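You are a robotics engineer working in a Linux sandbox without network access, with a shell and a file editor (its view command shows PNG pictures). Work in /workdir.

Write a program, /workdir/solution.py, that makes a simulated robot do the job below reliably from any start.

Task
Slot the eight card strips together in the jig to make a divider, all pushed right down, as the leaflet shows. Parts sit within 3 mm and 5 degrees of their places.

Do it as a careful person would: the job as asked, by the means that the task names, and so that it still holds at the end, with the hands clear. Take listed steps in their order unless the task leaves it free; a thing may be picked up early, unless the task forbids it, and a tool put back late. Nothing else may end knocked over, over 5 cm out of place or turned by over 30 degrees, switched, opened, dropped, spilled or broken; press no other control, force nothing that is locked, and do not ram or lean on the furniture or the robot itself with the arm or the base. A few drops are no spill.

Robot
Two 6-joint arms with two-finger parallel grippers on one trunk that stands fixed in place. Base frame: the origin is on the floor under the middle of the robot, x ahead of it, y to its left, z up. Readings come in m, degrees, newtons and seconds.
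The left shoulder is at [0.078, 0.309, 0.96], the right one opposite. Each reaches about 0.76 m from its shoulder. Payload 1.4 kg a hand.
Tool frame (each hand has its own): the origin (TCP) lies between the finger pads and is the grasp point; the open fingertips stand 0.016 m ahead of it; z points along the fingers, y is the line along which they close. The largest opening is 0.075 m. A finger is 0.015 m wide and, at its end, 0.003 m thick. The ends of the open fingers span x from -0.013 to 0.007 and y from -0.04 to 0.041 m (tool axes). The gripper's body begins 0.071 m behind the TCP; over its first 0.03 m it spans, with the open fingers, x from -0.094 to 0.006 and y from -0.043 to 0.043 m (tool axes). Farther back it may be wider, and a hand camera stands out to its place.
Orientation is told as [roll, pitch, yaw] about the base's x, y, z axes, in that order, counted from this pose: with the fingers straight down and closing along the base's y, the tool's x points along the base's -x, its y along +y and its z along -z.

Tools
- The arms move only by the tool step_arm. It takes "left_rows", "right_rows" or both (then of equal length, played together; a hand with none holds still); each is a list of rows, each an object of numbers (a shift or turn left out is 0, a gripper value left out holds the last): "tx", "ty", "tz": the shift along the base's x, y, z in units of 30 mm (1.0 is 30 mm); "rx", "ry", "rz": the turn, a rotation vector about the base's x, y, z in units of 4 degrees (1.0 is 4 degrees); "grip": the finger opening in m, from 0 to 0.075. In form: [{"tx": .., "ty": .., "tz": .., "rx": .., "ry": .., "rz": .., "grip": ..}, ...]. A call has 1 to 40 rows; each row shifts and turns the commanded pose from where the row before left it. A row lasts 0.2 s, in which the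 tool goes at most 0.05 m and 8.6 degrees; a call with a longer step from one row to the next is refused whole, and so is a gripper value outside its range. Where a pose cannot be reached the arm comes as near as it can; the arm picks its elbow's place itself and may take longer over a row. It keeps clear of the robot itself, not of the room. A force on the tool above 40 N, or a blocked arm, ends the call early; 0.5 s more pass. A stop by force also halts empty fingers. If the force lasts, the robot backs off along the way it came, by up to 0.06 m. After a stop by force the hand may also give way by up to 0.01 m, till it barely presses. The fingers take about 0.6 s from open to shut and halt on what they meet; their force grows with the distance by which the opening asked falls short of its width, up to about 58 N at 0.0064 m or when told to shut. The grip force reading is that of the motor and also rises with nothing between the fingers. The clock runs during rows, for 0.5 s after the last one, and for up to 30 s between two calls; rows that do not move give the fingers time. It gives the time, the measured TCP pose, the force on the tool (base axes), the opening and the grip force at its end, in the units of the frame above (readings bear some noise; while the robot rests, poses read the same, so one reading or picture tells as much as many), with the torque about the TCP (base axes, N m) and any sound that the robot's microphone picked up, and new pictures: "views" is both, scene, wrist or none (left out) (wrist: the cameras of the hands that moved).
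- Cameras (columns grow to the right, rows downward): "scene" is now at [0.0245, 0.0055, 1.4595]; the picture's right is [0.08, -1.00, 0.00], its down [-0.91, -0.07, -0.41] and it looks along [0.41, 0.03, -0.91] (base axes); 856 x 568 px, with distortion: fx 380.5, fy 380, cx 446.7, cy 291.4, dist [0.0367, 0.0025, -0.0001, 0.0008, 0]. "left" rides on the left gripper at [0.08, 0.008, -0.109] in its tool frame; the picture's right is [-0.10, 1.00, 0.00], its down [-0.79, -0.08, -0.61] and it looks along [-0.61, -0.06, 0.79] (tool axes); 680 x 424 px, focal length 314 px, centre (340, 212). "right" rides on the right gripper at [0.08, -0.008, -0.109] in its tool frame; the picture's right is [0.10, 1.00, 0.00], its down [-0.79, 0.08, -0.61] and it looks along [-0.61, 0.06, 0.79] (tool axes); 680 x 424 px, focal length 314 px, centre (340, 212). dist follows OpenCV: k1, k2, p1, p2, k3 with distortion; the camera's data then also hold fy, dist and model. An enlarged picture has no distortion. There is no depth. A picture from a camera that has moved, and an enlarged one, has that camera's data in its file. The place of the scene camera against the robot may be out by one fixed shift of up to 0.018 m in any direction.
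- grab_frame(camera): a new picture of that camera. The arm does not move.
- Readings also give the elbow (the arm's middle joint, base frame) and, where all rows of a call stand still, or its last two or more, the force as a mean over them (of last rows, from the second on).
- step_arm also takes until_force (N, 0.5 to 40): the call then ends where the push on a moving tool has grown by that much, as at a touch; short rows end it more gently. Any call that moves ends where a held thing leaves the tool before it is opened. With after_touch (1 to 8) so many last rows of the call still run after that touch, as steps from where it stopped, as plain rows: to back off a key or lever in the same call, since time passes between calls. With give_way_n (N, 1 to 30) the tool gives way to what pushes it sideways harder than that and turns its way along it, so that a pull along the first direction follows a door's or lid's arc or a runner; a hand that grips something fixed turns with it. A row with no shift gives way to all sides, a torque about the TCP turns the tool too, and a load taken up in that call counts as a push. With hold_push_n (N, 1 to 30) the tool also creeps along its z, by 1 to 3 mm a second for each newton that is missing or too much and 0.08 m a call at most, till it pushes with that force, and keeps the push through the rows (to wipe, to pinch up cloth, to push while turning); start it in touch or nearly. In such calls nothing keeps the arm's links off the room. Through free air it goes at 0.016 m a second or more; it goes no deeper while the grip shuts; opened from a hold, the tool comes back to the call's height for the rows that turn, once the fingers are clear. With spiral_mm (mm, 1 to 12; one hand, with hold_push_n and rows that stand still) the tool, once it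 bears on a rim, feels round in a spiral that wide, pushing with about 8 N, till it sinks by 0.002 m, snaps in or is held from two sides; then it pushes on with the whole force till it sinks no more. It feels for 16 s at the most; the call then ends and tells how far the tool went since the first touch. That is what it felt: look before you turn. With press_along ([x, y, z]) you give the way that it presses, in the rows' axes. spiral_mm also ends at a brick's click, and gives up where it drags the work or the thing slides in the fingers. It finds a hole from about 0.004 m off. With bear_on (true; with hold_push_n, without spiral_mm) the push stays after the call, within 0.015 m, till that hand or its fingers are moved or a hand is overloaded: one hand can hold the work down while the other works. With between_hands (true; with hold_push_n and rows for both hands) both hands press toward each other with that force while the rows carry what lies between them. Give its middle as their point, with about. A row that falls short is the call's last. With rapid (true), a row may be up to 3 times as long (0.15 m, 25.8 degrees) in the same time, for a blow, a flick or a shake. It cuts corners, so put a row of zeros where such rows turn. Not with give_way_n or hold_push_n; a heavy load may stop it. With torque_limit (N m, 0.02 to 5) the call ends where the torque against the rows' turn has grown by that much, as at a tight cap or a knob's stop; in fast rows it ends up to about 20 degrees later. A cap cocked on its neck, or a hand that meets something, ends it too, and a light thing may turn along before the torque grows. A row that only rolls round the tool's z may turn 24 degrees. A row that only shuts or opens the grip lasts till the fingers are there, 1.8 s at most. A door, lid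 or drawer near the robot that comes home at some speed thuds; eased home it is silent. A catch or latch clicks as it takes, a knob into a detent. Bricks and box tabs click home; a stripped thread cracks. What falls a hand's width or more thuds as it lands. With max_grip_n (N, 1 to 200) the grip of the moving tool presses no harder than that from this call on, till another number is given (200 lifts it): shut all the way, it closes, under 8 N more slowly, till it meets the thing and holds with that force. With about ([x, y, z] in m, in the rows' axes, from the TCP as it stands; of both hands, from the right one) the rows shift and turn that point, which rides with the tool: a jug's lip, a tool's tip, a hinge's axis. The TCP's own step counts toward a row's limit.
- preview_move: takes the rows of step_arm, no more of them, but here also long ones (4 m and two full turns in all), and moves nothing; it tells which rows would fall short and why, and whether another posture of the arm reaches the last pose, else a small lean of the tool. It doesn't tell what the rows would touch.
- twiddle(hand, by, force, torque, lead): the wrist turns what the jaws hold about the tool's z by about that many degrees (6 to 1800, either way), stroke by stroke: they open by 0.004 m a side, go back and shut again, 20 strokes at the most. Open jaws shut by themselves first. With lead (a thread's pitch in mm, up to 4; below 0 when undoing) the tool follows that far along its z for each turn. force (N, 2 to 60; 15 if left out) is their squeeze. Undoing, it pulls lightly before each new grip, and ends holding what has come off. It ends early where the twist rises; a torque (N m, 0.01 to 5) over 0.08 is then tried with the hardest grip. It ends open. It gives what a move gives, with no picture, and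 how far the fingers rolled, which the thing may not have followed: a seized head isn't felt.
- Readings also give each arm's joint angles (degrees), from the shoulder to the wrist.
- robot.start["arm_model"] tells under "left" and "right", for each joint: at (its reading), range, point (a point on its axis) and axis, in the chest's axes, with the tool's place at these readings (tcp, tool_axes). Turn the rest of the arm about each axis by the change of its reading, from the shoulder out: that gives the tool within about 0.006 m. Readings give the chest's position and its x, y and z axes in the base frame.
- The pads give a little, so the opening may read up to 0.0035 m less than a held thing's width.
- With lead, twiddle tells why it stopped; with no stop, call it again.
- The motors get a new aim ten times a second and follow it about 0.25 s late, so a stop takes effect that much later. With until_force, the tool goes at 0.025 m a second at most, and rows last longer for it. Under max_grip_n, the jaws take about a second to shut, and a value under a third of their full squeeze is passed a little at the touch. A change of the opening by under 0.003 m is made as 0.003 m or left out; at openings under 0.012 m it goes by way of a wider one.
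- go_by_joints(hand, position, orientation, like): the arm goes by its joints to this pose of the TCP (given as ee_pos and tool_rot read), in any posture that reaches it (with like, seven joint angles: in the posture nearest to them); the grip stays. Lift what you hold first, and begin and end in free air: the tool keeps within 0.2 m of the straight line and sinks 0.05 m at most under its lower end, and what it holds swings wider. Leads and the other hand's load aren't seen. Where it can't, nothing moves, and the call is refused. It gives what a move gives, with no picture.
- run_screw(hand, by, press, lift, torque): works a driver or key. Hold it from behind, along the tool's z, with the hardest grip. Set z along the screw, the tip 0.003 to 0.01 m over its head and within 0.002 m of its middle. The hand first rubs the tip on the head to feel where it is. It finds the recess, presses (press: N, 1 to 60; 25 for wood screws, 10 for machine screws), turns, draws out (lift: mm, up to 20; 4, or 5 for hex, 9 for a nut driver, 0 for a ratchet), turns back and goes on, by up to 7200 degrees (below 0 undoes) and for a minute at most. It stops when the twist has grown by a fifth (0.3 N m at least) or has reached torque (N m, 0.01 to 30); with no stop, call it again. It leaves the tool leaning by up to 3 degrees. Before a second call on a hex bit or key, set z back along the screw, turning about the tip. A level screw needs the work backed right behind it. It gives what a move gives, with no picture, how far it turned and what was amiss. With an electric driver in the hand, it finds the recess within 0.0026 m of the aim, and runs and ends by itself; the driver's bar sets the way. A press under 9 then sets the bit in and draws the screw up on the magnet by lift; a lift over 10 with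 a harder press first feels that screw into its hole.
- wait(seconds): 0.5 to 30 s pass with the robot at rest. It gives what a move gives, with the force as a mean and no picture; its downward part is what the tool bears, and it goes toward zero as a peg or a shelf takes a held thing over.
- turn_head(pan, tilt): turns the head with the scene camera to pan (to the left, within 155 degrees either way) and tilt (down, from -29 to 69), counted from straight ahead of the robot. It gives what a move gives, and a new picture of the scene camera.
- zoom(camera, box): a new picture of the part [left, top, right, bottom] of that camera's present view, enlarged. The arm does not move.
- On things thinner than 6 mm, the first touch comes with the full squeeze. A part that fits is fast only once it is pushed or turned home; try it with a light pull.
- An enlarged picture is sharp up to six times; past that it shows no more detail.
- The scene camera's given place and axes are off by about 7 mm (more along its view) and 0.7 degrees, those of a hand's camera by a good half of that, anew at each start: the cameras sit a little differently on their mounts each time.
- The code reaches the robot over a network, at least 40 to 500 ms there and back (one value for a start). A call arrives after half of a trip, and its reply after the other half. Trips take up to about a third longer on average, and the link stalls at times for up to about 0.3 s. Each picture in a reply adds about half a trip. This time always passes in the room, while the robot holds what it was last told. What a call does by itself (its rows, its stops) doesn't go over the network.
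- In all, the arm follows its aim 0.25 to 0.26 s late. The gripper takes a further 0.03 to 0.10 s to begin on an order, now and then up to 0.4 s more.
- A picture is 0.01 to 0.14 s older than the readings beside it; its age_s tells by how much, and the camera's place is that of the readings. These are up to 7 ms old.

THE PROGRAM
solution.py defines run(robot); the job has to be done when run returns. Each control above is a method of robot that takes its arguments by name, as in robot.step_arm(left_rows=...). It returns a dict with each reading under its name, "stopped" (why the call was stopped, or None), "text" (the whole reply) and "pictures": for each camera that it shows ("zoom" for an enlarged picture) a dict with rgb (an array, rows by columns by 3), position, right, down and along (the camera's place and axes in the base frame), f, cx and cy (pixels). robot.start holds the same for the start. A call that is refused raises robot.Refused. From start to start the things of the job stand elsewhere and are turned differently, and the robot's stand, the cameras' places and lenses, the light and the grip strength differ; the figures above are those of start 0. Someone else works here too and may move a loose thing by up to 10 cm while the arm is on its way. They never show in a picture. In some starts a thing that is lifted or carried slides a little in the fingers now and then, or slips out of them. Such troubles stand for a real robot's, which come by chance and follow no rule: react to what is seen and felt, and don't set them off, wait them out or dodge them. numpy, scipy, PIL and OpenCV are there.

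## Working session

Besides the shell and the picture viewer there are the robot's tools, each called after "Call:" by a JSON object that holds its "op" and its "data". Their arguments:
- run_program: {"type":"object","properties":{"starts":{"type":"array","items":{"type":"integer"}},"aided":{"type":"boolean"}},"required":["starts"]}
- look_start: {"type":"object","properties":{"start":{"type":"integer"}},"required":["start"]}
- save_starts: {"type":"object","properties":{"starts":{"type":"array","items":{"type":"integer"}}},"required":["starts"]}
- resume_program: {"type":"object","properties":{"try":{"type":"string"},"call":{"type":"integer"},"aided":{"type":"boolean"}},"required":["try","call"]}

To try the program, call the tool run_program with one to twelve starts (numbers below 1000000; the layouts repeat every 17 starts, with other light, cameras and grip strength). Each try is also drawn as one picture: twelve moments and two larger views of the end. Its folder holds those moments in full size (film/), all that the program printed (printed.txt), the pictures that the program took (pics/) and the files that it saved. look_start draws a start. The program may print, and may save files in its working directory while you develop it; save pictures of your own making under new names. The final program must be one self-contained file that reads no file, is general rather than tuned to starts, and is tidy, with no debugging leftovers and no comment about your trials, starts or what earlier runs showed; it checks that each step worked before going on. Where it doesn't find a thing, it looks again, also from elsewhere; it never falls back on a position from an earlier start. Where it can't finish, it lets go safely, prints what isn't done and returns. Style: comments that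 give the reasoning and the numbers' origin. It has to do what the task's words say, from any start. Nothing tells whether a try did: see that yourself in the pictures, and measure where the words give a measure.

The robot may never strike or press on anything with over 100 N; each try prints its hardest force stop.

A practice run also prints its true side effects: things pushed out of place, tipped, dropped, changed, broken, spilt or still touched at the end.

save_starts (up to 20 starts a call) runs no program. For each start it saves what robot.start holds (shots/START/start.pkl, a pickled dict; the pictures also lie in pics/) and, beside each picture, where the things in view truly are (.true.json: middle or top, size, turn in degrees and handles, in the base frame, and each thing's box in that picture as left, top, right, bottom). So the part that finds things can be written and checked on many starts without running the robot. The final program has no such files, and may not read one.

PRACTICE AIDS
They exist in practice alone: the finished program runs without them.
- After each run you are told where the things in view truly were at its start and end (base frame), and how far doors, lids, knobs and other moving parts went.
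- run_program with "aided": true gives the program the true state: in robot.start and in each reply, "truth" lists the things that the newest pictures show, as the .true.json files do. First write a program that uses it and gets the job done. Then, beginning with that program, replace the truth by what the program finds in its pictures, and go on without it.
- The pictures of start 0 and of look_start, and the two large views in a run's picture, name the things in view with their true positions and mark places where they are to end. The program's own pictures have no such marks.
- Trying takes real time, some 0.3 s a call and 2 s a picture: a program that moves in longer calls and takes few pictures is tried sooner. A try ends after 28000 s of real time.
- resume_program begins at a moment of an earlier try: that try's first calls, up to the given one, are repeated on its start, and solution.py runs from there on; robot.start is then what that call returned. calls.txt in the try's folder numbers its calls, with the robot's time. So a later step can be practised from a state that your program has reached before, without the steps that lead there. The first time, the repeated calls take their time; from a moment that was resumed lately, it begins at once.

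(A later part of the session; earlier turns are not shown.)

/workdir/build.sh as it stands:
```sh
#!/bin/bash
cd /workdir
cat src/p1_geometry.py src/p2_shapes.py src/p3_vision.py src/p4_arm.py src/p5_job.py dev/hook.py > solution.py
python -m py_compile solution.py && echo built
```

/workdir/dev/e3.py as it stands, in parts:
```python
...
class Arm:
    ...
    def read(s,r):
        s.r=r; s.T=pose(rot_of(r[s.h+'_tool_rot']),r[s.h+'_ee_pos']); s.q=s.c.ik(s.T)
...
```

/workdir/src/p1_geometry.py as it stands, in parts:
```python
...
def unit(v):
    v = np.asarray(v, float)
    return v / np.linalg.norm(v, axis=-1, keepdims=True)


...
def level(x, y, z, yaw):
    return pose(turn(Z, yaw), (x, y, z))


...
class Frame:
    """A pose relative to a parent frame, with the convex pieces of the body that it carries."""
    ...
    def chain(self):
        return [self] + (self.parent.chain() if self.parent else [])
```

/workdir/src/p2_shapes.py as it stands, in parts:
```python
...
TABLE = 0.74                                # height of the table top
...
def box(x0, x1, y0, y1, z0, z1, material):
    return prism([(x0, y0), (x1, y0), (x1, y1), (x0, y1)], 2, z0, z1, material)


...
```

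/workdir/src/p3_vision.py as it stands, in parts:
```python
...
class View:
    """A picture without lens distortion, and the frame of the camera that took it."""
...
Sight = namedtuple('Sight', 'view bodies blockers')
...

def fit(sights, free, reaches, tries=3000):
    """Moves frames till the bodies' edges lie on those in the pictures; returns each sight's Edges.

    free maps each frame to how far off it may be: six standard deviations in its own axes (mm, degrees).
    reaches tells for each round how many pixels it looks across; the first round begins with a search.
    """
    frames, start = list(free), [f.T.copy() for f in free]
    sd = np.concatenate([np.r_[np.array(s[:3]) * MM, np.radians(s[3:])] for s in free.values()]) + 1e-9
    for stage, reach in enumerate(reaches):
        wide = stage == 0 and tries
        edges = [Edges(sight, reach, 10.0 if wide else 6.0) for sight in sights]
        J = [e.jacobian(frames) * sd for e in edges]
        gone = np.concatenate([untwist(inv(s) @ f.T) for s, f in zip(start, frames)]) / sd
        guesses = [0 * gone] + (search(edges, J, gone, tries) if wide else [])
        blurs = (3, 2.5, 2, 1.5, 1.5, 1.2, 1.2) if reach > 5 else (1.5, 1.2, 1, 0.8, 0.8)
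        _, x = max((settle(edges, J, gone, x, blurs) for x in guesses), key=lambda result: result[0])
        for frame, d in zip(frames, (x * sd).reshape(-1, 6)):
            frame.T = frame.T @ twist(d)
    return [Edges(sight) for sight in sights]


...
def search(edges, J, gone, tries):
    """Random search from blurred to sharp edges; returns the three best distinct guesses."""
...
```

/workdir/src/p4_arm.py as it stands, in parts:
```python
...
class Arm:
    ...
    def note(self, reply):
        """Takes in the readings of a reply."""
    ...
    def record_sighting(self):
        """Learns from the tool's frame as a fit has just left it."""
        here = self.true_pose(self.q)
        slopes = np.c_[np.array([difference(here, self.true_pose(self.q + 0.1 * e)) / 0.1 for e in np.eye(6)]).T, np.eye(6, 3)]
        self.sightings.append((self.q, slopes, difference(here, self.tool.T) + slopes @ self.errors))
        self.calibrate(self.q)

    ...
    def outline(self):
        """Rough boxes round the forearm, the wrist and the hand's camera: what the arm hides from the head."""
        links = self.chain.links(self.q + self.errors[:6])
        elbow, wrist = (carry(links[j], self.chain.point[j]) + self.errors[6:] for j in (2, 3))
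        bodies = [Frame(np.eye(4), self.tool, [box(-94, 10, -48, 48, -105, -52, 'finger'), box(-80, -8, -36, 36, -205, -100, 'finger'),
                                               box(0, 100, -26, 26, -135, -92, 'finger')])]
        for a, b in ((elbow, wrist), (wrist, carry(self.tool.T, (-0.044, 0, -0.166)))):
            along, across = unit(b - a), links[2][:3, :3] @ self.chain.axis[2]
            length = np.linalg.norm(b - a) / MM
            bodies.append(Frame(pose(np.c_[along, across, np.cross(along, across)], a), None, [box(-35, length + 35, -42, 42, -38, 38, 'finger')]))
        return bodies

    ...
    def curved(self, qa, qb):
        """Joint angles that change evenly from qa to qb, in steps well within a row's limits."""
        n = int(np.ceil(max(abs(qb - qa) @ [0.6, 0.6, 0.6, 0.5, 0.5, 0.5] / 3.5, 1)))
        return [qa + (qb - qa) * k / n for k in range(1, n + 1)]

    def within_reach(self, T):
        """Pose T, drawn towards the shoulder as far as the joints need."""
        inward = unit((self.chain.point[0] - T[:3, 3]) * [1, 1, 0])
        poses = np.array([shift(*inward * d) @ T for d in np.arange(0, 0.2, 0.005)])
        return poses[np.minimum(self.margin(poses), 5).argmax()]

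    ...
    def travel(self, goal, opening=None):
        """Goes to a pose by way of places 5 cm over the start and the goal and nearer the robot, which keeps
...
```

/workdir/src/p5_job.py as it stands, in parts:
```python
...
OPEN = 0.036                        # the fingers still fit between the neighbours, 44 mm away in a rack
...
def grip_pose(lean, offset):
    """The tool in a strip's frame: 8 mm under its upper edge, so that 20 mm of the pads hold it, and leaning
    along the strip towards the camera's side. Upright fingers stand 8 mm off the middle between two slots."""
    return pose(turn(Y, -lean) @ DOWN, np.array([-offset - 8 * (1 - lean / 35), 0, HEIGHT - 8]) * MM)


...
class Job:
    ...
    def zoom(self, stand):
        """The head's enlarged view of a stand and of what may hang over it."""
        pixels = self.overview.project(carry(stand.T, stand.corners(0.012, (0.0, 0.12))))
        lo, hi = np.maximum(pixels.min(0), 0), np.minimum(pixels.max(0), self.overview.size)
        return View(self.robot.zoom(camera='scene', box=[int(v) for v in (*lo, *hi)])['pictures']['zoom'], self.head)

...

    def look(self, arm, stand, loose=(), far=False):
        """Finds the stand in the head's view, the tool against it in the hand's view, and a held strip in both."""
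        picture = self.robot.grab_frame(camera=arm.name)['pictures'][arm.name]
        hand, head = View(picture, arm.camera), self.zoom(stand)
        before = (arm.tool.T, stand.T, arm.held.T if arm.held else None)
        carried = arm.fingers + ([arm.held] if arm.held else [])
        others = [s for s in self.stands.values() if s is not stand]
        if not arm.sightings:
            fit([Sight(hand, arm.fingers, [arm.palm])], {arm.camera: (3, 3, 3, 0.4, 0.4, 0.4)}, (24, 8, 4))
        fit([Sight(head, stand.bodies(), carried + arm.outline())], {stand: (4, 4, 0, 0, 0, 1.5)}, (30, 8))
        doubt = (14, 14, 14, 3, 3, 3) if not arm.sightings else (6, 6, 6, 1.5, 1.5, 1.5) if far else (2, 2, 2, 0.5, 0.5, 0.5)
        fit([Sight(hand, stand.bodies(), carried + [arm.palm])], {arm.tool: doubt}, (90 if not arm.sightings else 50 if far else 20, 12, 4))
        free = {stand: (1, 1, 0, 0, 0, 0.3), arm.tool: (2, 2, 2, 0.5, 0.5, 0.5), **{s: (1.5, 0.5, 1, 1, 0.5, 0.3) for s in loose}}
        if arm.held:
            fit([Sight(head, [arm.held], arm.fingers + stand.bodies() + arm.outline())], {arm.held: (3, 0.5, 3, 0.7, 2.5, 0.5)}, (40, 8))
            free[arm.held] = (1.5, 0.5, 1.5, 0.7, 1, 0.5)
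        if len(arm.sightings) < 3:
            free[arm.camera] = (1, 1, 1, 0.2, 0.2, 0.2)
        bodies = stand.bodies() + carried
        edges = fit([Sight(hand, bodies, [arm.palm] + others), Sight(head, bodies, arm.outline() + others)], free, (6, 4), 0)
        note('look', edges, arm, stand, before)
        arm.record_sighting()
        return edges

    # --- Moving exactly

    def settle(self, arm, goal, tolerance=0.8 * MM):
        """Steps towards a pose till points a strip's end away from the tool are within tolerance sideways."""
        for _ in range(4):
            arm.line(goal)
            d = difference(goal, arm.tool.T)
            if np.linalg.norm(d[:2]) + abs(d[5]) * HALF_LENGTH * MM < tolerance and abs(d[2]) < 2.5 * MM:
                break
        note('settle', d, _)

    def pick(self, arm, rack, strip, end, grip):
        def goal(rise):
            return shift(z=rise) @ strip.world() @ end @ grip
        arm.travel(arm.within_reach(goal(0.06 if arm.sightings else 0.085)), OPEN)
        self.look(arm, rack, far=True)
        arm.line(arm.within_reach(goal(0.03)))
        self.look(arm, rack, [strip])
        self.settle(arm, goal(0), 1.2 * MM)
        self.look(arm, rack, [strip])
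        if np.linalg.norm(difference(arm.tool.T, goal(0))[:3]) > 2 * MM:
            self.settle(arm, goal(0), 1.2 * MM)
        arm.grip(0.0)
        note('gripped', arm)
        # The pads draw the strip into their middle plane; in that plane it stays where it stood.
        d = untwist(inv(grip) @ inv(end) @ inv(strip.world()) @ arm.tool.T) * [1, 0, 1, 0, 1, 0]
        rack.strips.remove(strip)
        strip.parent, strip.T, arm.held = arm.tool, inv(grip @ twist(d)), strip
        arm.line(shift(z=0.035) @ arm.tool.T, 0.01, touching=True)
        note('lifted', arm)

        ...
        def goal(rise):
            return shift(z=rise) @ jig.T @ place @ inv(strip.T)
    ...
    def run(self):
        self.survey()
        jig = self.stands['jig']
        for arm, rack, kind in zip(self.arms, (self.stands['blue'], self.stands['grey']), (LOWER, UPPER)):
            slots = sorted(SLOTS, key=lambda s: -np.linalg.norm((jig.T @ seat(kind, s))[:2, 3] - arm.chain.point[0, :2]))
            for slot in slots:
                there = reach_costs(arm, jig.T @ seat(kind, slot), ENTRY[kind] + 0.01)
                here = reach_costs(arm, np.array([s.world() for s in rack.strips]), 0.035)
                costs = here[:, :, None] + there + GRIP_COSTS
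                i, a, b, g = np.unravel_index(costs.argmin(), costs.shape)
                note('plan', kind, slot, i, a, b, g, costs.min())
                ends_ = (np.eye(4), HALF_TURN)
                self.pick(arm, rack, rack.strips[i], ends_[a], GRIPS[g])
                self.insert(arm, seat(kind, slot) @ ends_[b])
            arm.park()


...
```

View /workdir/view/m.png

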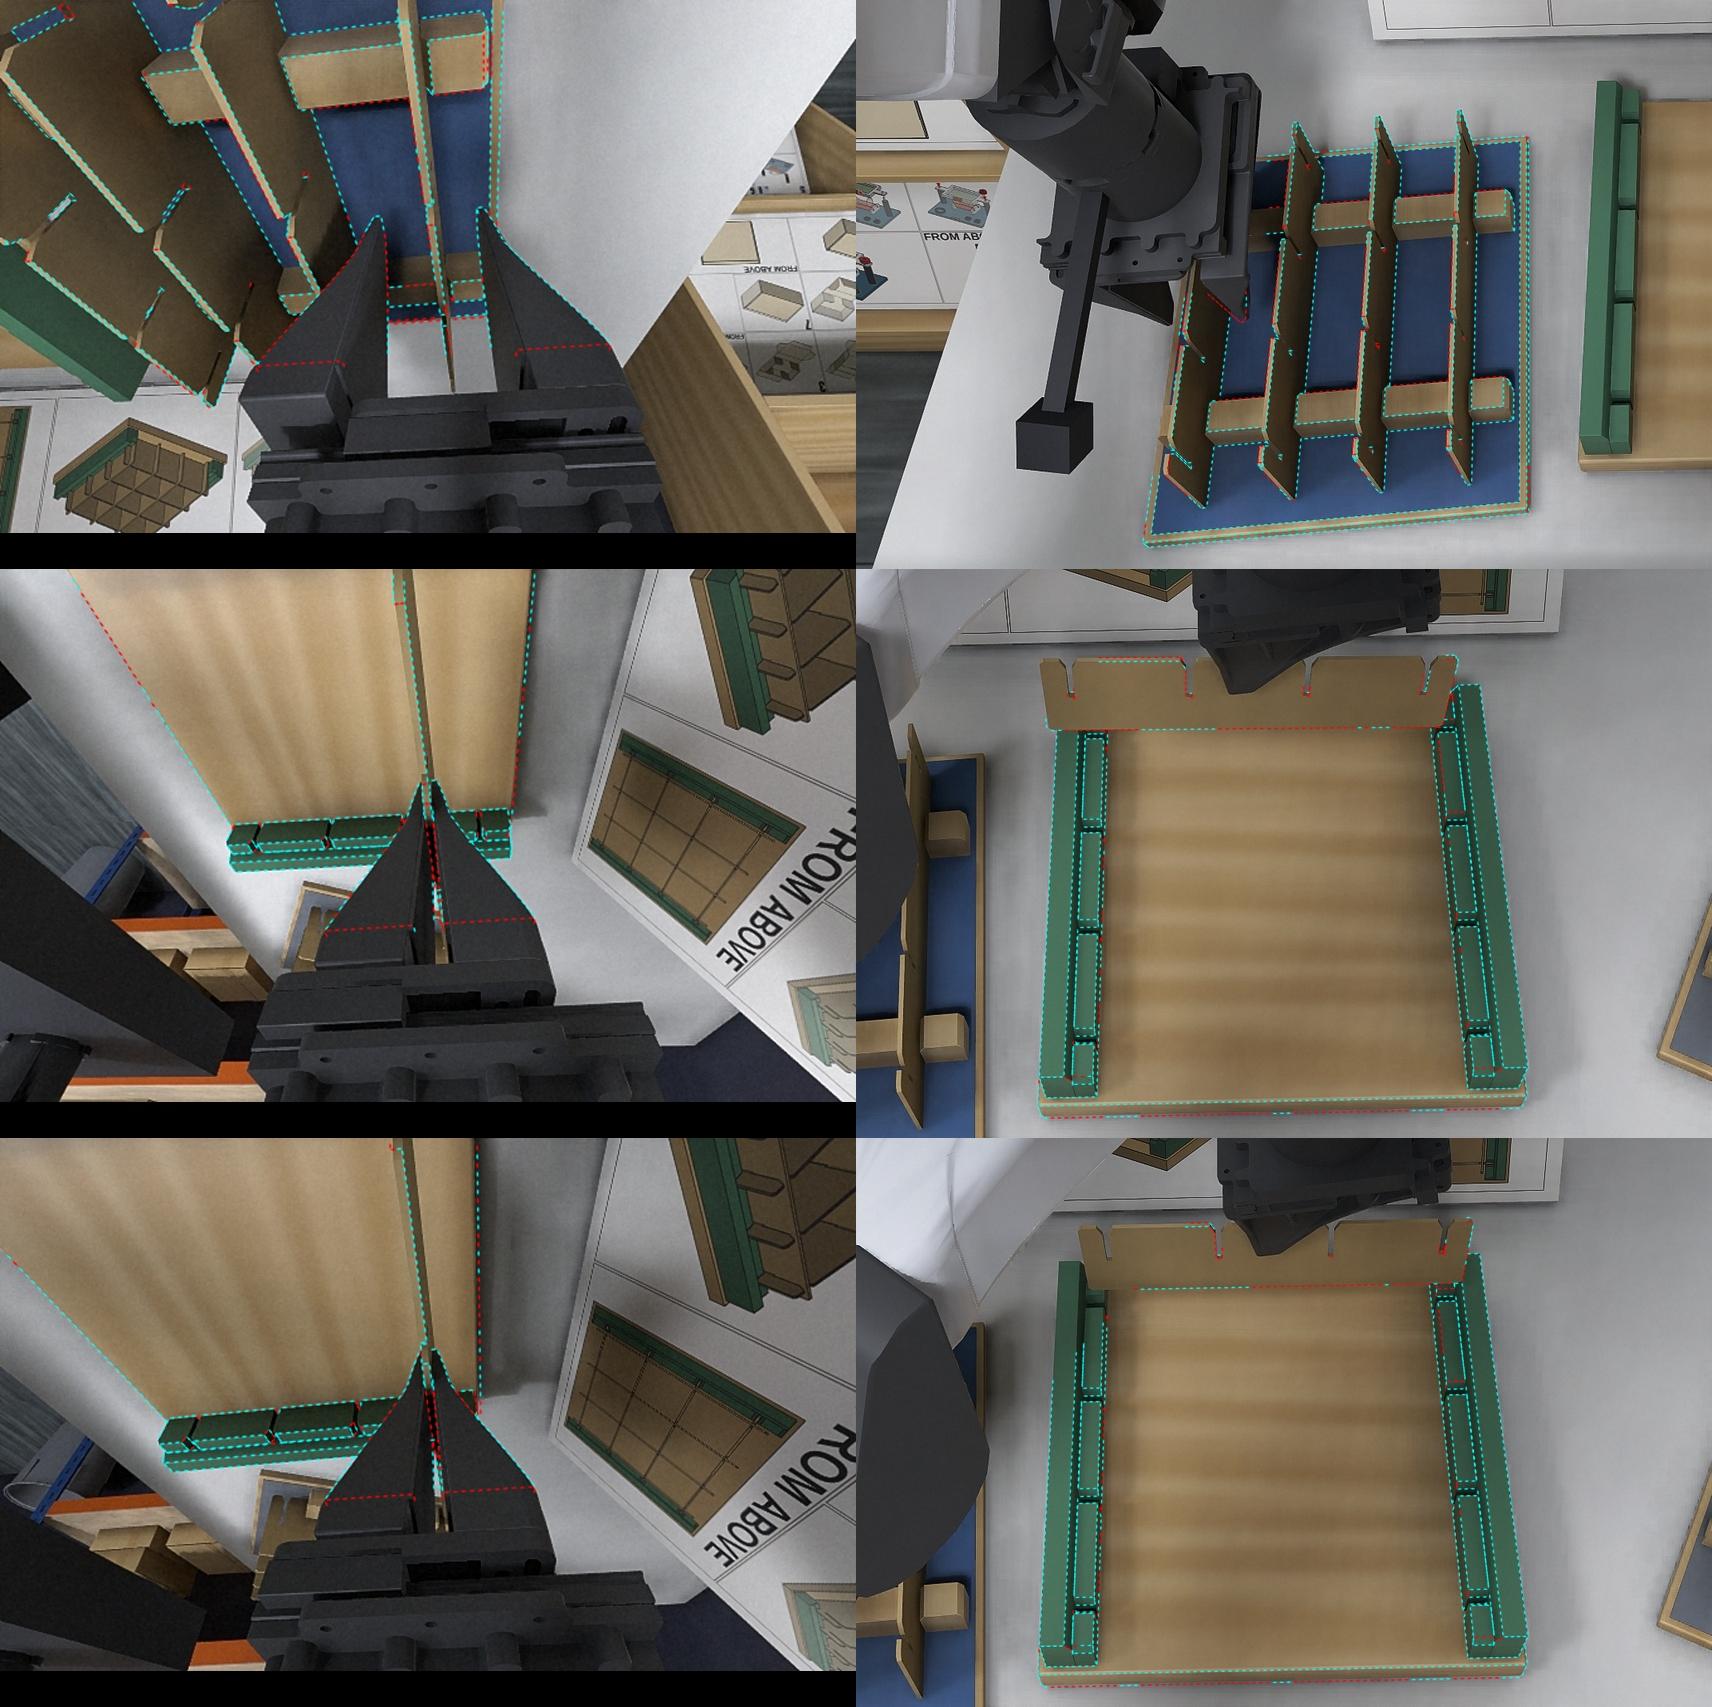

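```bash
cd /workdir && python - <<'E'
import re
def sub(f,a,b):
    s=open(f).read(); assert s.count(a)==1,(f,a,s.count(a)); open(f,'w').write(s.replace(a,b))
f='src/p3_vision.py'
sub(f,"def fit(sights, free, reaches, tries=3000):","def fit(sights, free, reaches, tries=3000, expected=None):")
sub(f,"""    reaches tells for each round how many pixels it looks across; the first round begins with a search.
    \"\"\"
    frames, start = list(free), [f.T.copy() for f in free]""","""    They count from where it is now, or from its pose in expected. reaches tells for each round how many
    pixels it looks across; with tries, the first round begins with a search.
    \"\"\"
    frames, start = list(free), [(expected or {}).get(f, f.T) for f in free]""")
f='src/p4_arm.py'
sub(f,"""        bodies = [Frame(np.eye(4), self.tool, [box(-94, 10, -48, 48, -105, -52, 'finger'), box(-80, -8, -36, 36, -205, -100, 'finger'),
                                               box(0, 100, -26, 26, -135, -92, 'finger')])]""","""        bodies = [Frame(np.eye(4), self.tool, [box(-88, 4, -40, 40, -95, -60, 'finger'), box(-68, -20, -24, 24, -190, -95, 'finger'),
                                               box(75, 97, -8, 8, -130, -108, 'finger')])]""")
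sub(f,"box(-35, length + 35, -42, 42, -38, 38, 'finger')","box(-20, length + 20, -30, 30, -24, 24, 'finger')")
sub(f,"""        n = int(np.ceil(max(abs(qb - qa) @ [0.6, 0.6, 0.6, 0.5, 0.5, 0.5] / 3.5, 1)))""","""        n = int(np.ceil(max(np.linalg.norm(qb - qa) / 5, 1)))""")
f='src/p5_job.py'
s=open(f).read()
a=s.index("    def look(self"); b=s.index("    # --- Moving exactly")
s=s[:a]+'''    def look(self, arm, stand, loose=(), far=False):
        """Finds the stand in the head's view, the tool against it in the hand's view, and a held strip in both."""
        picture = self.robot.grab_frame(camera=arm.name)['pictures'][arm.name]
        hand, head = View(picture, arm.camera), self.zoom(stand)
        before = (arm.tool.T, stand.T, arm.held.T if arm.held else None)
        carried = arm.fingers + ([arm.held] if arm.held else [])
        others = [s for s in self.stands.values() if s is not stand]
        first = not arm.sightings
        if first:
            fit([Sight(hand, arm.fingers, [arm.palm])], {arm.camera: (3, 3, 3, 0.4, 0.4, 0.4)}, (24, 8, 4))
        doubt = (14, 14, 14, 3, 3, 3) if first else (6, 6, 6, 1.5, 1.5, 1.5) if far else (1.5, 1.5, 1.5, 0.4, 0.4, 0.4)
        free = {stand: (4, 4, 0, 0, 0, 1.5), arm.tool: doubt, **{s: (1.5, 0.5, 1, 1, 0.5, 0.3) for s in loose}}
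        if arm.held:
            free[arm.held] = (2, 0.4, 2, 0.6, 1.5, 0.4)
        if len(arm.sightings) < 4:
            free[arm.camera] = (1, 1, 1, 0.2, 0.2, 0.2)
        expected = {frame: frame.T for frame in free}
        fit([Sight(head, stand.bodies(), carried + arm.outline())], {stand: free[stand]}, (30, 8))
        fit([Sight(hand, stand.bodies(), carried + [arm.palm])], {arm.tool: doubt}, (90 if first else 50 if far else 20, 12, 4))
        bodies = stand.bodies() + carried
        sights = [Sight(hand, bodies, [arm.palm] + others), Sight(head, bodies, arm.outline() + others)]
        if arm.held:
            fit([Sight(head, [arm.held], arm.fingers + stand.bodies() + arm.outline())], {arm.held: (3, 1, 3, 0.7, 2.5, 0.5)}, (40, 8))
        edges = fit(sights, free, (10, 6, 4), 0, expected)
        note('look', edges, arm, stand, before)
        arm.record_sighting()
        return edges

    def get_bearings(self, arm, stand):
        """A look at a stand from well above, which tells the arm's errors there."""
        out = (stand.T[:3, 3] - arm.chain.point[0]) * [1, 1, 0]
        yaw = np.degrees(np.arctan2(out[1], out[0]))
        arm.travel(arm.within_reach(level(*stand.T[:2, 3] - 0.04 * unit(out)[:2], TABLE + 0.1, yaw) @ grip_pose(15, 0)), OPEN)
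        self.look(arm, stand, far=True)

'''+s[b:]
s=s.replace("goal(0.06 if arm.sightings else 0.085)","goal(0.05)")
s=s.replace("""            slots = sorted(""","""            self.get_bearings(arm, rack)
            self.get_bearings(arm, jig)
            slots = sorted(""")
open(f,'w').write(s)
E
./build.sh
```

```text
built
```

Call:
{"op": "run_program", "data": {"starts": [2,5], "aided": true}}

```text
start 2: the program crashed; ended at 386 s after 218 calls; force stops 0; side effects: dv high3 is still touched; picture: runs/010_start2/film.png
truly, at the start (base frame, m): divider jig middle [0.393, -0.027, 0.763], turned 91.0 degrees; divider strip middle [0.359, 0.28, 0.777], turned 5.0 degrees; divider strip middle [0.363, 0.236, 0.777], turned 5.0 degrees; divider strip middle [0.366, 0.192, 0.777], turned 5.0 degrees; divider strip middle [0.37, 0.148, 0.777], turned 5.0 degrees; divider strip middle [0.398, -0.284, 0.777], turned -26.0 degrees; divider strip middle [0.378, -0.323, 0.777], turned -26.0 degrees; divider strip middle [0.359, -0.363, 0.777], turned -26.0 degrees; divider strip middle [0.34, -0.402, 0.777], turned -26.0 degrees; blue strip rack middle [0.365, 0.214, 0.754], turned -85.0 degrees; grey strip rack middle [0.369, -0.343, 0.754], turned -116.0 degrees; divider leaflet middle [0.654, 0.021, 0.873], turned -89.0 degrees
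truly, at the end (base frame, m): divider jig middle [0.373, -0.047, 0.763], turned 91.0 degrees; divider strip middle [0.456, -0.046, 0.786], turned -89.0 degrees; divider strip middle [0.379, -0.054, 0.784], turned -91.0 degrees; divider strip middle [0.4, -0.045, 0.786], turned -89.0 degrees; divider strip middle [0.291, -0.048, 0.786], turned -89.0 degrees; divider strip middle [0.398, -0.284, 0.777], turned -26.0 degrees; divider strip middle [0.378, -0.323, 0.777], turned -26.0 degrees; divider strip middle [0.359, -0.363, 0.777], turned -26.0 degrees; divider strip middle [0.372, 0.016, 0.814], turned 2.0 degrees; blue strip rack middle [0.365, 0.214, 0.754], turned -85.0 degrees; divider leaflet middle [0.654, 0.021, 0.873], turned -89.0 degrees; grey strip rack middle [0.369, -0.343, 0.754], turned -116.0 degrees
real 754 s, calls 218, robot time 386
Traceback (most recent call last):
  File "solution.py", line 949, in run
    try: _run(Spy(robot))
         ~~~~^^^^^^^^^^^^
  File "solution.py", line 914, in run
    Job(robot).run()
    ~~~~~~~~~~~~~~^^
  File "solution.py", line 909, in run
    self.insert(arm, seat(kind, slot) @ ends_[b])
    ~~~~~~~~~~~^^^^^^^^^^^^^^^^^^^^^^^^^^^^^^^^^^
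  File "solution.py", line 890, in insert
    arm.line(shift(z=0.035) @ arm.tool.T, 0.015)
    ~~~~~~~~^^^^^^^^^^^^^^^^^^^^^^^^^^^^^^^^^^^^
  File "solution.py", line 691, in line
    self.follow(self.straight(self.tool.T, goal, step), **options)
                ~~~~~~~~~~~~~^^^^^^^^^^^^^^^^^^^^^^^^^
  File "solution.py", line 639, in straight
    raise Trouble(f'the {self.name} arm cannot reach along its way')
<run_path>.Trouble: the right arm cannot reach along its way

start 5: the program ran to its end; ended at 559 s after 348 calls; force stops 0; side effects: none; picture: runs/010_start5/film.png
truly, at the start (base frame, m): divider jig middle [0.369, -0.027, 0.763], turned -88.0 degrees; divider strip middle [0.494, 0.318, 0.777], turned -11.0 degrees; divider strip middle [0.486, 0.275, 0.777], turned -11.0 degrees; divider strip middle [0.477, 0.232, 0.777], turned -11.0 degrees; divider strip middle [0.469, 0.189, 0.777], turned -11.0 degrees; divider strip middle [0.487, -0.257, 0.777], turned 9.0 degrees; divider strip middle [0.494, -0.301, 0.777], turned 9.0 degrees; divider strip middle [0.501, -0.344, 0.777], turned 9.0 degrees; divider strip middle [0.508, -0.388, 0.777], turned 9.0 degrees; blue strip rack middle [0.482, 0.253, 0.754], turned -101.0 degrees; grey strip rack middle [0.497, -0.322, 0.754], turned -81.0 degrees
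truly, at the end (base frame, m): divider jig middle [0.369, -0.027, 0.763], turned -88.0 degrees; divider strip middle [0.286, -0.03, 0.786], turned -88.0 degrees; divider strip middle [0.341, -0.028, 0.786], turned -88.0 degrees; divider strip middle [0.426, -0.025, 0.781], turned -88.0 degrees; divider strip middle [0.396, -0.026, 0.786], turned -88.0 degrees; divider strip middle [0.363, 0.055, 0.806], turned 3.0 degrees; divider strip middle [0.365, 0.001, 0.802], turned 2.0 degrees; divider strip middle [0.363, -0.054, 0.813], turned 3.0 degrees; divider strip middle [0.37, -0.11, 0.803], turned 3.0 degrees; grey strip rack middle [0.497, -0.323, 0.754], turned -81.0 degrees; blue strip rack middle [0.482, 0.253, 0.754], turned -101.0 degrees
real 1106 s, calls 348, robot time 559
```

```bash
cd /workdir; head -95 runs/010_start5/log.txt | cut -c1-210
```

```text
[5 4] survey [('jig', '[388.4,-45.0]', np.float64(92.3), '0.89 1006'), ('blue', '[501.9,234.9]', np.float64(168.7), '0.84 1202'), ('grey', '[515.5,-340.7]', np.float64(8.9), '0.72 1242')] 51.1 -3.2 1478.6 -109.
[8 12] look 1 left blue 0.72(506)/0.83(1092) fing 0.70(119)/0.44(100) dtool 20.4 -18.7 -2.3 -0.9 1.0 0.6 | dstand [0.0,-0.0] 0.0
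[11 18] look 2 left jig 0.92(417)/0.85(958) fing 0.71(119)/0.42(83) dtool 2.6 2.1 -1.1 0.4 0.3 0.3 | dstand [-0.0,-0.0] 0.0
[11 18] plan lower -82.5 2 1 1 4 0.24369037520847198
[14 23] look 3 left blue 0.76(556)/0.82(1000) fing 0.63(119)/0.33(94) dtool 0.2 -0.3 -0.6 -0.2 -0.1 0.1 | dstand [0.0,-0.0] -0.0
[17 26] look 4 left blue 0.78(559)/0.78(976) fing 0.51(119)/0.16(92) dtool 0.7 0.4 0.1 -0.2 -0.1 0.0 | dstand [0.0,-0.0] 0.0
[18 28] settle 1 -0.5 -0.8 -0.8 -0.1 0.1 -0.1
[20 28] look 5 left blue 0.79(609)/0.81(931) fing 0.39(119)/0.27(85) dtool 0.2 1.3 0.2 0.0 0.0 0.2 | dstand [0.0,-0.0] -0.0
[21 31] gripped 0.0011 [-0.4 -0.6 -0.5] err [-0.09  0.49 -0.46  0.8  -0.99  1.2 ] [23.1,-14.1,-1.3]
[22 33] lifted 0.0011 [ 0.8  0.6 -0.9] err [-0.09  0.49 -0.46  0.8  -0.99  1.2 ] [23.1,-14.1,-1.3]
[25 40] look 6 left jig 0.76(273)/0.90(1006) fing 0.54(100)/0.81(27) dtool -0.2 -0.4 0.1 0.7 -0.0 0.4 | dstand [0.0,0.0] -0.0 | held 0.64(58)/0.83(204) 0.3 -0.1 -0.1 -0.1 0.1 0.0
[29 48] settle 4 -1.0 -0.6 -1.9 0.1 0.2 -0.0
[31 48] look 7 left jig 0.70(243)/0.89(917) fing 0.53(100)/0.83(18) dtool 0.8 -0.3 -1.6 -0.4 0.1 -0.3 | dstand [-0.0,-0.0] -0.0 | held 0.70(57)/0.65(194) -0.2 -0.1 -0.1 -0.2 0.1 0.0
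[31 48] miss [[0.9,-0.2,31.3],[0.9,-1.0,31.6]]
[33 52] settle 2 0.3 -0.3 -0.0 -0.1 -0.1 0.1
[35 52] look 8 left jig 0.67(244)/0.89(925) fing 0.57(100)/0.84(19) dtool 0.2 0.5 0.4 0.2 0.1 0.0 | dstand [-0.0,-0.0] 0.0 | held 0.74(57)/0.71(189) 0.0 0.1 0.4 0.1 -0.1 0.0
[35 52] miss [[-0.3,0.3,35.8],[-0.3,0.9,35.6]]
[36 56]   down 24 [[0.2,0.9,24.7],[0.2,0.2,24.5]] [-0.6 -0.7 -0.9]
[37 58]   down 15 [[1.7,3.5,22.6],[1.7,3.1,23.8]] [ 2.8 -3.2  3.4]
[38 60]   down 6 [[1.5,3.8,22.0],[1.5,4.7,22.2]] [ 3.2 -3.   6.7]
[39 63]   down 0 [[1.3,4.0,21.7],[1.3,4.6,21.9]] [ 1.  -1.8  6.6]
[40 66]   down -3 [[1.7,3.7,20.9],[1.7,4.4,21.5]] [ 2.2 -1.2  8.7]
[41 69]   down -6 [[1.6,3.9,20.7],[1.6,4.8,21.6]] [ 0.4 -2.4  8.8]
[43 69] look 9 left jig 0.68(240)/0.89(921) fing 0.55(100)/0.79(14) dtool -0.5 -0.2 1.4 0.2 -0.0 0.1 | dstand [0.1,0.0] 0.0 | held 0.69(55)/0.67(177) -0.5 0.0 0.5 0.0 0.5 0.0
[43 69] miss [[1.1,3.2,23.6],[1.1,4.3,22.4]]
[48 76] look 10 left jig 0.63(327)/0.74(1078) fing 0.58(99)/0.79(33) dtool -1.4 -0.2 0.0 0.3 -0.1 0.1 | dstand [-0.1,-0.1] -0.0
[48 76] miss [[1.0,-0.5,-0.5],[1.0,0.4,-1.0]]
[48 76] plan lower -27.5 2 1 1 0 0.06537283632197158
[51 82] look 11 left blue 0.77(668)/0.85(933) fing 0.71(119)/0.43(99) dtool 0.4 -0.5 -0.4 -0.3 -0.1 -0.0 | dstand [0.0,-0.0] 0.0
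[54 84] look 12 left blue 0.77(661)/0.84(944) fing 0.71(119)/0.38(98) dtool 0.4 0.1 0.3 -0.1 0.1 -0.0 | dstand [-0.0,-0.0] 0.0
[57 91] settle 3 -0.1 -0.8 -1.0 0.0 0.1 -0.1
[59 91] look 13 left blue 0.80(606)/0.85(900) fing 0.64(119)/0.34(92) dtool 0.3 1.0 -0.2 -0.0 -0.2 0.1 | dstand [-0.0,0.0] -0.0
[60 93] gripped 0.0011 [-0.2  0.3  0. ] err [ 0.08  0.65 -0.51  0.65 -0.95  1.26] [23.1,-13.1,-0.9]
[61 96] lifted 0.0011 [ 0.8 -0.2  0.4] err [ 0.08  0.65 -0.51  0.65 -0.95  1.26] [23.1,-13.1,-0.9]
[64 101] look 14 left jig 0.68(307)/0.83(829) fing 0.50(102)/0.30(33) dtool 2.5 -1.6 -2.0 0.3 0.6 -0.3 | dstand [-0.0,0.0] 0.0 | held 0.68(56)/0.47(129) -0.9 -0.1 -3.7 0.0 -0.6 0.2
[66 106] settle 2 -0.2 0.6 -1.5 0.0 0.3 -0.0
[68 106] look 15 left jig 0.60(279)/0.85(755) fing 0.41(99)/0.78(23) dtool -0.5 0.8 0.1 0.2 -0.4 0.5 | dstand [0.0,0.0] -0.0 | held 0.58(53)/0.43(134) -3.3 0.1 3.6 -0.2 0.5 0.0
[68 106] miss [[-4.9,-1.5,38.4],[-4.9,0.3,36.2]]
[72 114] settle 4 1.1 0.2 1.9 -0.3 -0.2 0.1
[74 114] look 16 left jig 0.62(290)/0.85(756) fing 0.41(99)/0.60(25) dtool -0.6 0.2 0.6 0.1 -0.1 0.1 | dstand [-0.0,0.0] 0.0 | held 0.63(59)/0.32(138) -0.7 -0.2 -0.5 -0.2 1.8 -0.1
[74 114] miss [[-0.8,0.2,39.6],[-0.9,0.7,34.5]]
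[75 117]   down 24 [[-2.7,-1.1,22.3],[-2.8,-0.6,19.8]] [ 2.  -2.3 -0.8]
[76 119]   down 15 [[-3.1,-0.9,17.3],[-3.1,-0.7,15.6]] [ 1.8 -1.5  1. ]
[77 121]   down 6 [[-3.3,-1.0,9.3],[-3.3,-0.9,6.6]] [ 1.3 -1.3  0.5]
[78 123]   down 0 [[-3.5,-1.1,5.5],[-3.5,-0.9,2.4]] [1.3 0.1 1.6]
[79 126]   down -3 [[-3.7,-0.7,3.3],[-3.7,-0.5,0.5]] [ 1.1 -2.4  2.6]
[80 128]   down -6 [[-3.6,-0.8,3.2],[-3.6,-0.7,0.1]] [-0.2 -0.8  3. ]
[82 128] look 17 left jig 0.31(192)/0.88(715) fing 0.33(97)/0.36(25) dtool -1.8 0.3 -0.2 0.1 -0.1 0.3 | dstand [0.0,0.0] 0.0 | held 0.73(52)/0.64(110) 0.6 0.3 4.5 0.1 -0.6 0.1
[82 128] miss [[-3.4,-2.8,6.7],[-3.4,-1.3,5.3]]
[87 134] look 18 left jig 0.69(313)/0.79(942) fing 0.61(99)/0.67(46) dtool 0.8 1.3 -0.4 -0.7 -0.0 -0.3 | dstand [0.0,-0.0] -0.0
[87 134] miss [[-0.2,-0.6,1.9],[-0.2,-0.4,0.8]]
[87 134] plan lower 27.5 1 1 1 0 0.05193684375546573
[90 140] look 19 left blue 0.81(548)/0.87(900) fing 0.61(119)/0.47(110) dtool 0.1 0.1 1.0 -0.3 -0.1 0.1 | dstand [-0.0,-0.0] -0.0
[93 142] look 20 left blue 0.80(570)/0.87(863) fing 0.59(119)/0.46(110) dtool 0.2 0.1 0.2 0.1 -0.1 0.1 | dstand [-0.0,-0.0] -0.0
[95 147] settle 2 -0.3 0.1 -0.6 0.1 0.1 0.3
[97 147] look 21 left blue 0.79(588)/0.85(830) fing 0.52(119)/0.23(94) dtool 0.1 0.5 -0.1 -0.1 -0.1 0.0 | dstand [0.0,0.0] 0.0
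[98 149] gripped 0.0011 [-1.2  0.6  0.3] err [ 0.08  0.88 -0.43  0.35 -0.94  1.46] [22.7,-13.0,1.9]
[99 151] lifted 0.0011 [-1.4  0.  -0.3] err [ 0.08  0.88 -0.43  0.35 -0.94  1.46] [22.7,-13.0,1.9]
[102 157] look 22 left jig 0.58(349)/0.85(653) fing 0.44(99)/0.38(29) dtool -0.7 0.3 -2.0 -0.3 -0.0 -0.1 | dstand [-0.0,0.0] 0.0 | held 0.69(58)/0.43(133) -0.1 -0.0 0.4 -0.2 0.3 0.1
[106 165] settle 4 -1.0 -1.1 -0.5 -0.1 0.1 -0.2
[108 165] look 23 left jig 0.52(360)/0.84(608) fing 0.45(99)/0.62(26) dtool 0.6 0.6 0.1 -0.1 0.1 0.0 | dstand [-0.0,-0.0] -0.0 | held 0.55(58)/0.57(130) 3.1 -0.0 -0.1 -0.1 0.2 0.1
[108 165] miss [[3.7,-0.5,34.8],[3.7,-0.9,34.5]]
[110 170] settle 2 -0.6 -0.1 -1.0 0.2 0.1 -0.1
[112 170] look 24 left jig 0.49(352)/0.85(596) fing 0.43(99)/0.63(27) dtool -0.4 -0.4 -0.4 0.0 0.1 -0.2 | dstand [-0.0,-0.0] -0.0 | held 0.62(58)/0.63(125) -2.8 -0.1 0.2 -0.0 -0.4 -0.1
[112 170] miss [[-2.6,-0.6,33.5],[-2.6,-1.8,34.2]]
[115 176] settle 3 -0.0 -0.3 0.3 -0.2 0.0 -0.3
[117 176] look 25 left jig 0.49(358)/0.84(602) fing 0.41(99)/0.58(26) dtool 0.6 0.6 0.5 -0.0 -0.0 0.1 | dstand [-0.0,-0.0] -0.0 | held 0.57(63)/0.55(128) 0.2 -0.1 0.3 -0.1 -0.1 -0.1
[117 176] miss [[0.1,0.8,35.6],[0.1,0.0,36.7]]
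[118 179]   down 24 [[-0.0,0.3,24.4],[-0.0,-0.2,25.5]] [-0.2  0.8 -0.3]
[119 181]   down 15 [[-0.2,-0.7,15.2],[-0.2,-1.2,15.7]] [-0.5  0.9 -0.4]
[120 183]   down 6 [[-0.8,0.2,7.5],[-0.8,0.4,7.9]] [ 1.3 -1.8 -0.1]
[121 185]   down 0 [[-0.1,-0.8,1.9],[-0.1,-1.3,2.3]] [ 1.1 -0.3  0.8]
[122 187]   down -3 [[-0.1,-0.4,1.1],[-0.1,-0.6,1.5]] [-1.3  1.   1.5]
[123 189]   down -6 [[0.4,-0.6,1.0],[0.4,-1.1,1.4]] [ 1.1 -1.2  3.5]
[125 189] look 26 left jig 0.49(278)/0.86(558) fing 0.31(98)/0.64(22) dtool 1.0 0.7 0.1 0.1 0.1 0.1 | dstand [0.0,0.0] 0.0 | held 0.53(62)/0.68(110) 3.1 0.0 -0.0 0.0 -0.2 -0.0
[125 189] miss [[2.9,0.2,0.9],[2.9,-0.0,1.7]]
[130 195] look 27 left jig 0.54(391)/0.80(745) fing 0.55(99)/0.63(38) dtool -0.7 -0.5 -0.7 -0.1 -0.1 -0.1 | dstand [-0.0,-0.0] -0.0
[130 195] miss [[-0.3,0.4,0.5],[-0.3,0.5,0.6]]
[130 195] plan lower 82.5 0 1 1 0 0.040166198357106976
[133 202] look 28 left blue 0.81(599)/0.89(877) fing 0.75(119)/0.68(119) dtool 0.0 0.2 1.1 -0.1 -0.1 0.1 | dstand [0.0,0.0] 0.0
[136 204] look 29 left blue 0.78(604)/0.90(836) fing 0.76(119)/0.57(113) dtool 0.2 -0.6 0.2 -0.1 0.0 0.0 | dstand [-0.0,-0.0] 0.0
[137 207] settle 1 0.7 0.2 -1.0 0.1 0.2 -0.1
[139 207] look 30 left blue 0.75(533)/0.89(827) fing 0.71(119)/0.51(106) dtool 0.2 -0.9 0.2 -0.1 -0.1 -0.2 | dstand [0.0,0.0] -0.0
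[140 209] gripped 0.0011 [ 1.4 -0.7  0.6] err [ 0.26  0.13  0.56  0.16 -1.06  1.39] [25.6,-13.3,0.6]
[141 211] lifted 0.0011 [ 1.2  0.3 -0.6] err [ 0.26  0.13  0.56  0.16 -1.06  1.39] [25.6,-13.3,0.6]
[144 217] look 31 left jig 0.58(438)/0.83(444) fing 0.48(99)/0.44(25) dtool 0.3 -0.1 -2.2 -0.0 -0.1 0.0 | dstand [0.0,-0.0] -0.0 | held 0.75(53)/0.64(146) -0.7 -0.0 0.9 -0.2 0.4 0.2
[146 222] settle 2 0.1 -0.6 0.2 -0.1 -0.0 0.0
[148 222] look 32 left jig 0.66(433)/0.83(363) fing 0.47(99)/0.67(24) dtool 0.5 -0.8 0.0 0.5 -0.1 0.1 | dstand [-0.0,-0.0] -0.0 | held 0.63(54)/0.63(95) -0.8 -0.1 0.4 -0.1 -0.5 0.0
[148 222] miss [[0.3,0.3,35.5],[0.3,0.7,35.9]]
[149 225]   down 24 [[-0.3,-0.6,23.9],[-0.3,-0.5,23.2]] [-0.2  1.   0.5]
[150 227]   down 15 [[0.2,0.4,16.4],[0.2,0.8,16.4]] [-0.3 -0.5  0.3]
[151 229]   down 6 [[0.5,0.5,7.3],[0.5,0.9,8.0]] [-1.   1.5 -0.5]
[152 231]   down 0 [[0.2,0.2,1.7],[0.2,0.6,1.4]] [-0.5  0.9 -0.8]
[153 233]   down -3 [[0.8,-0.0,0.7],[0.8,0.0,0.4]] [-0.5 -1.4  1.3]
[154 235]   down -6 [[0.5,0.1,0.5],[0.5,0.5,0.2]] [ 0.8 -0.2  2.6]
```

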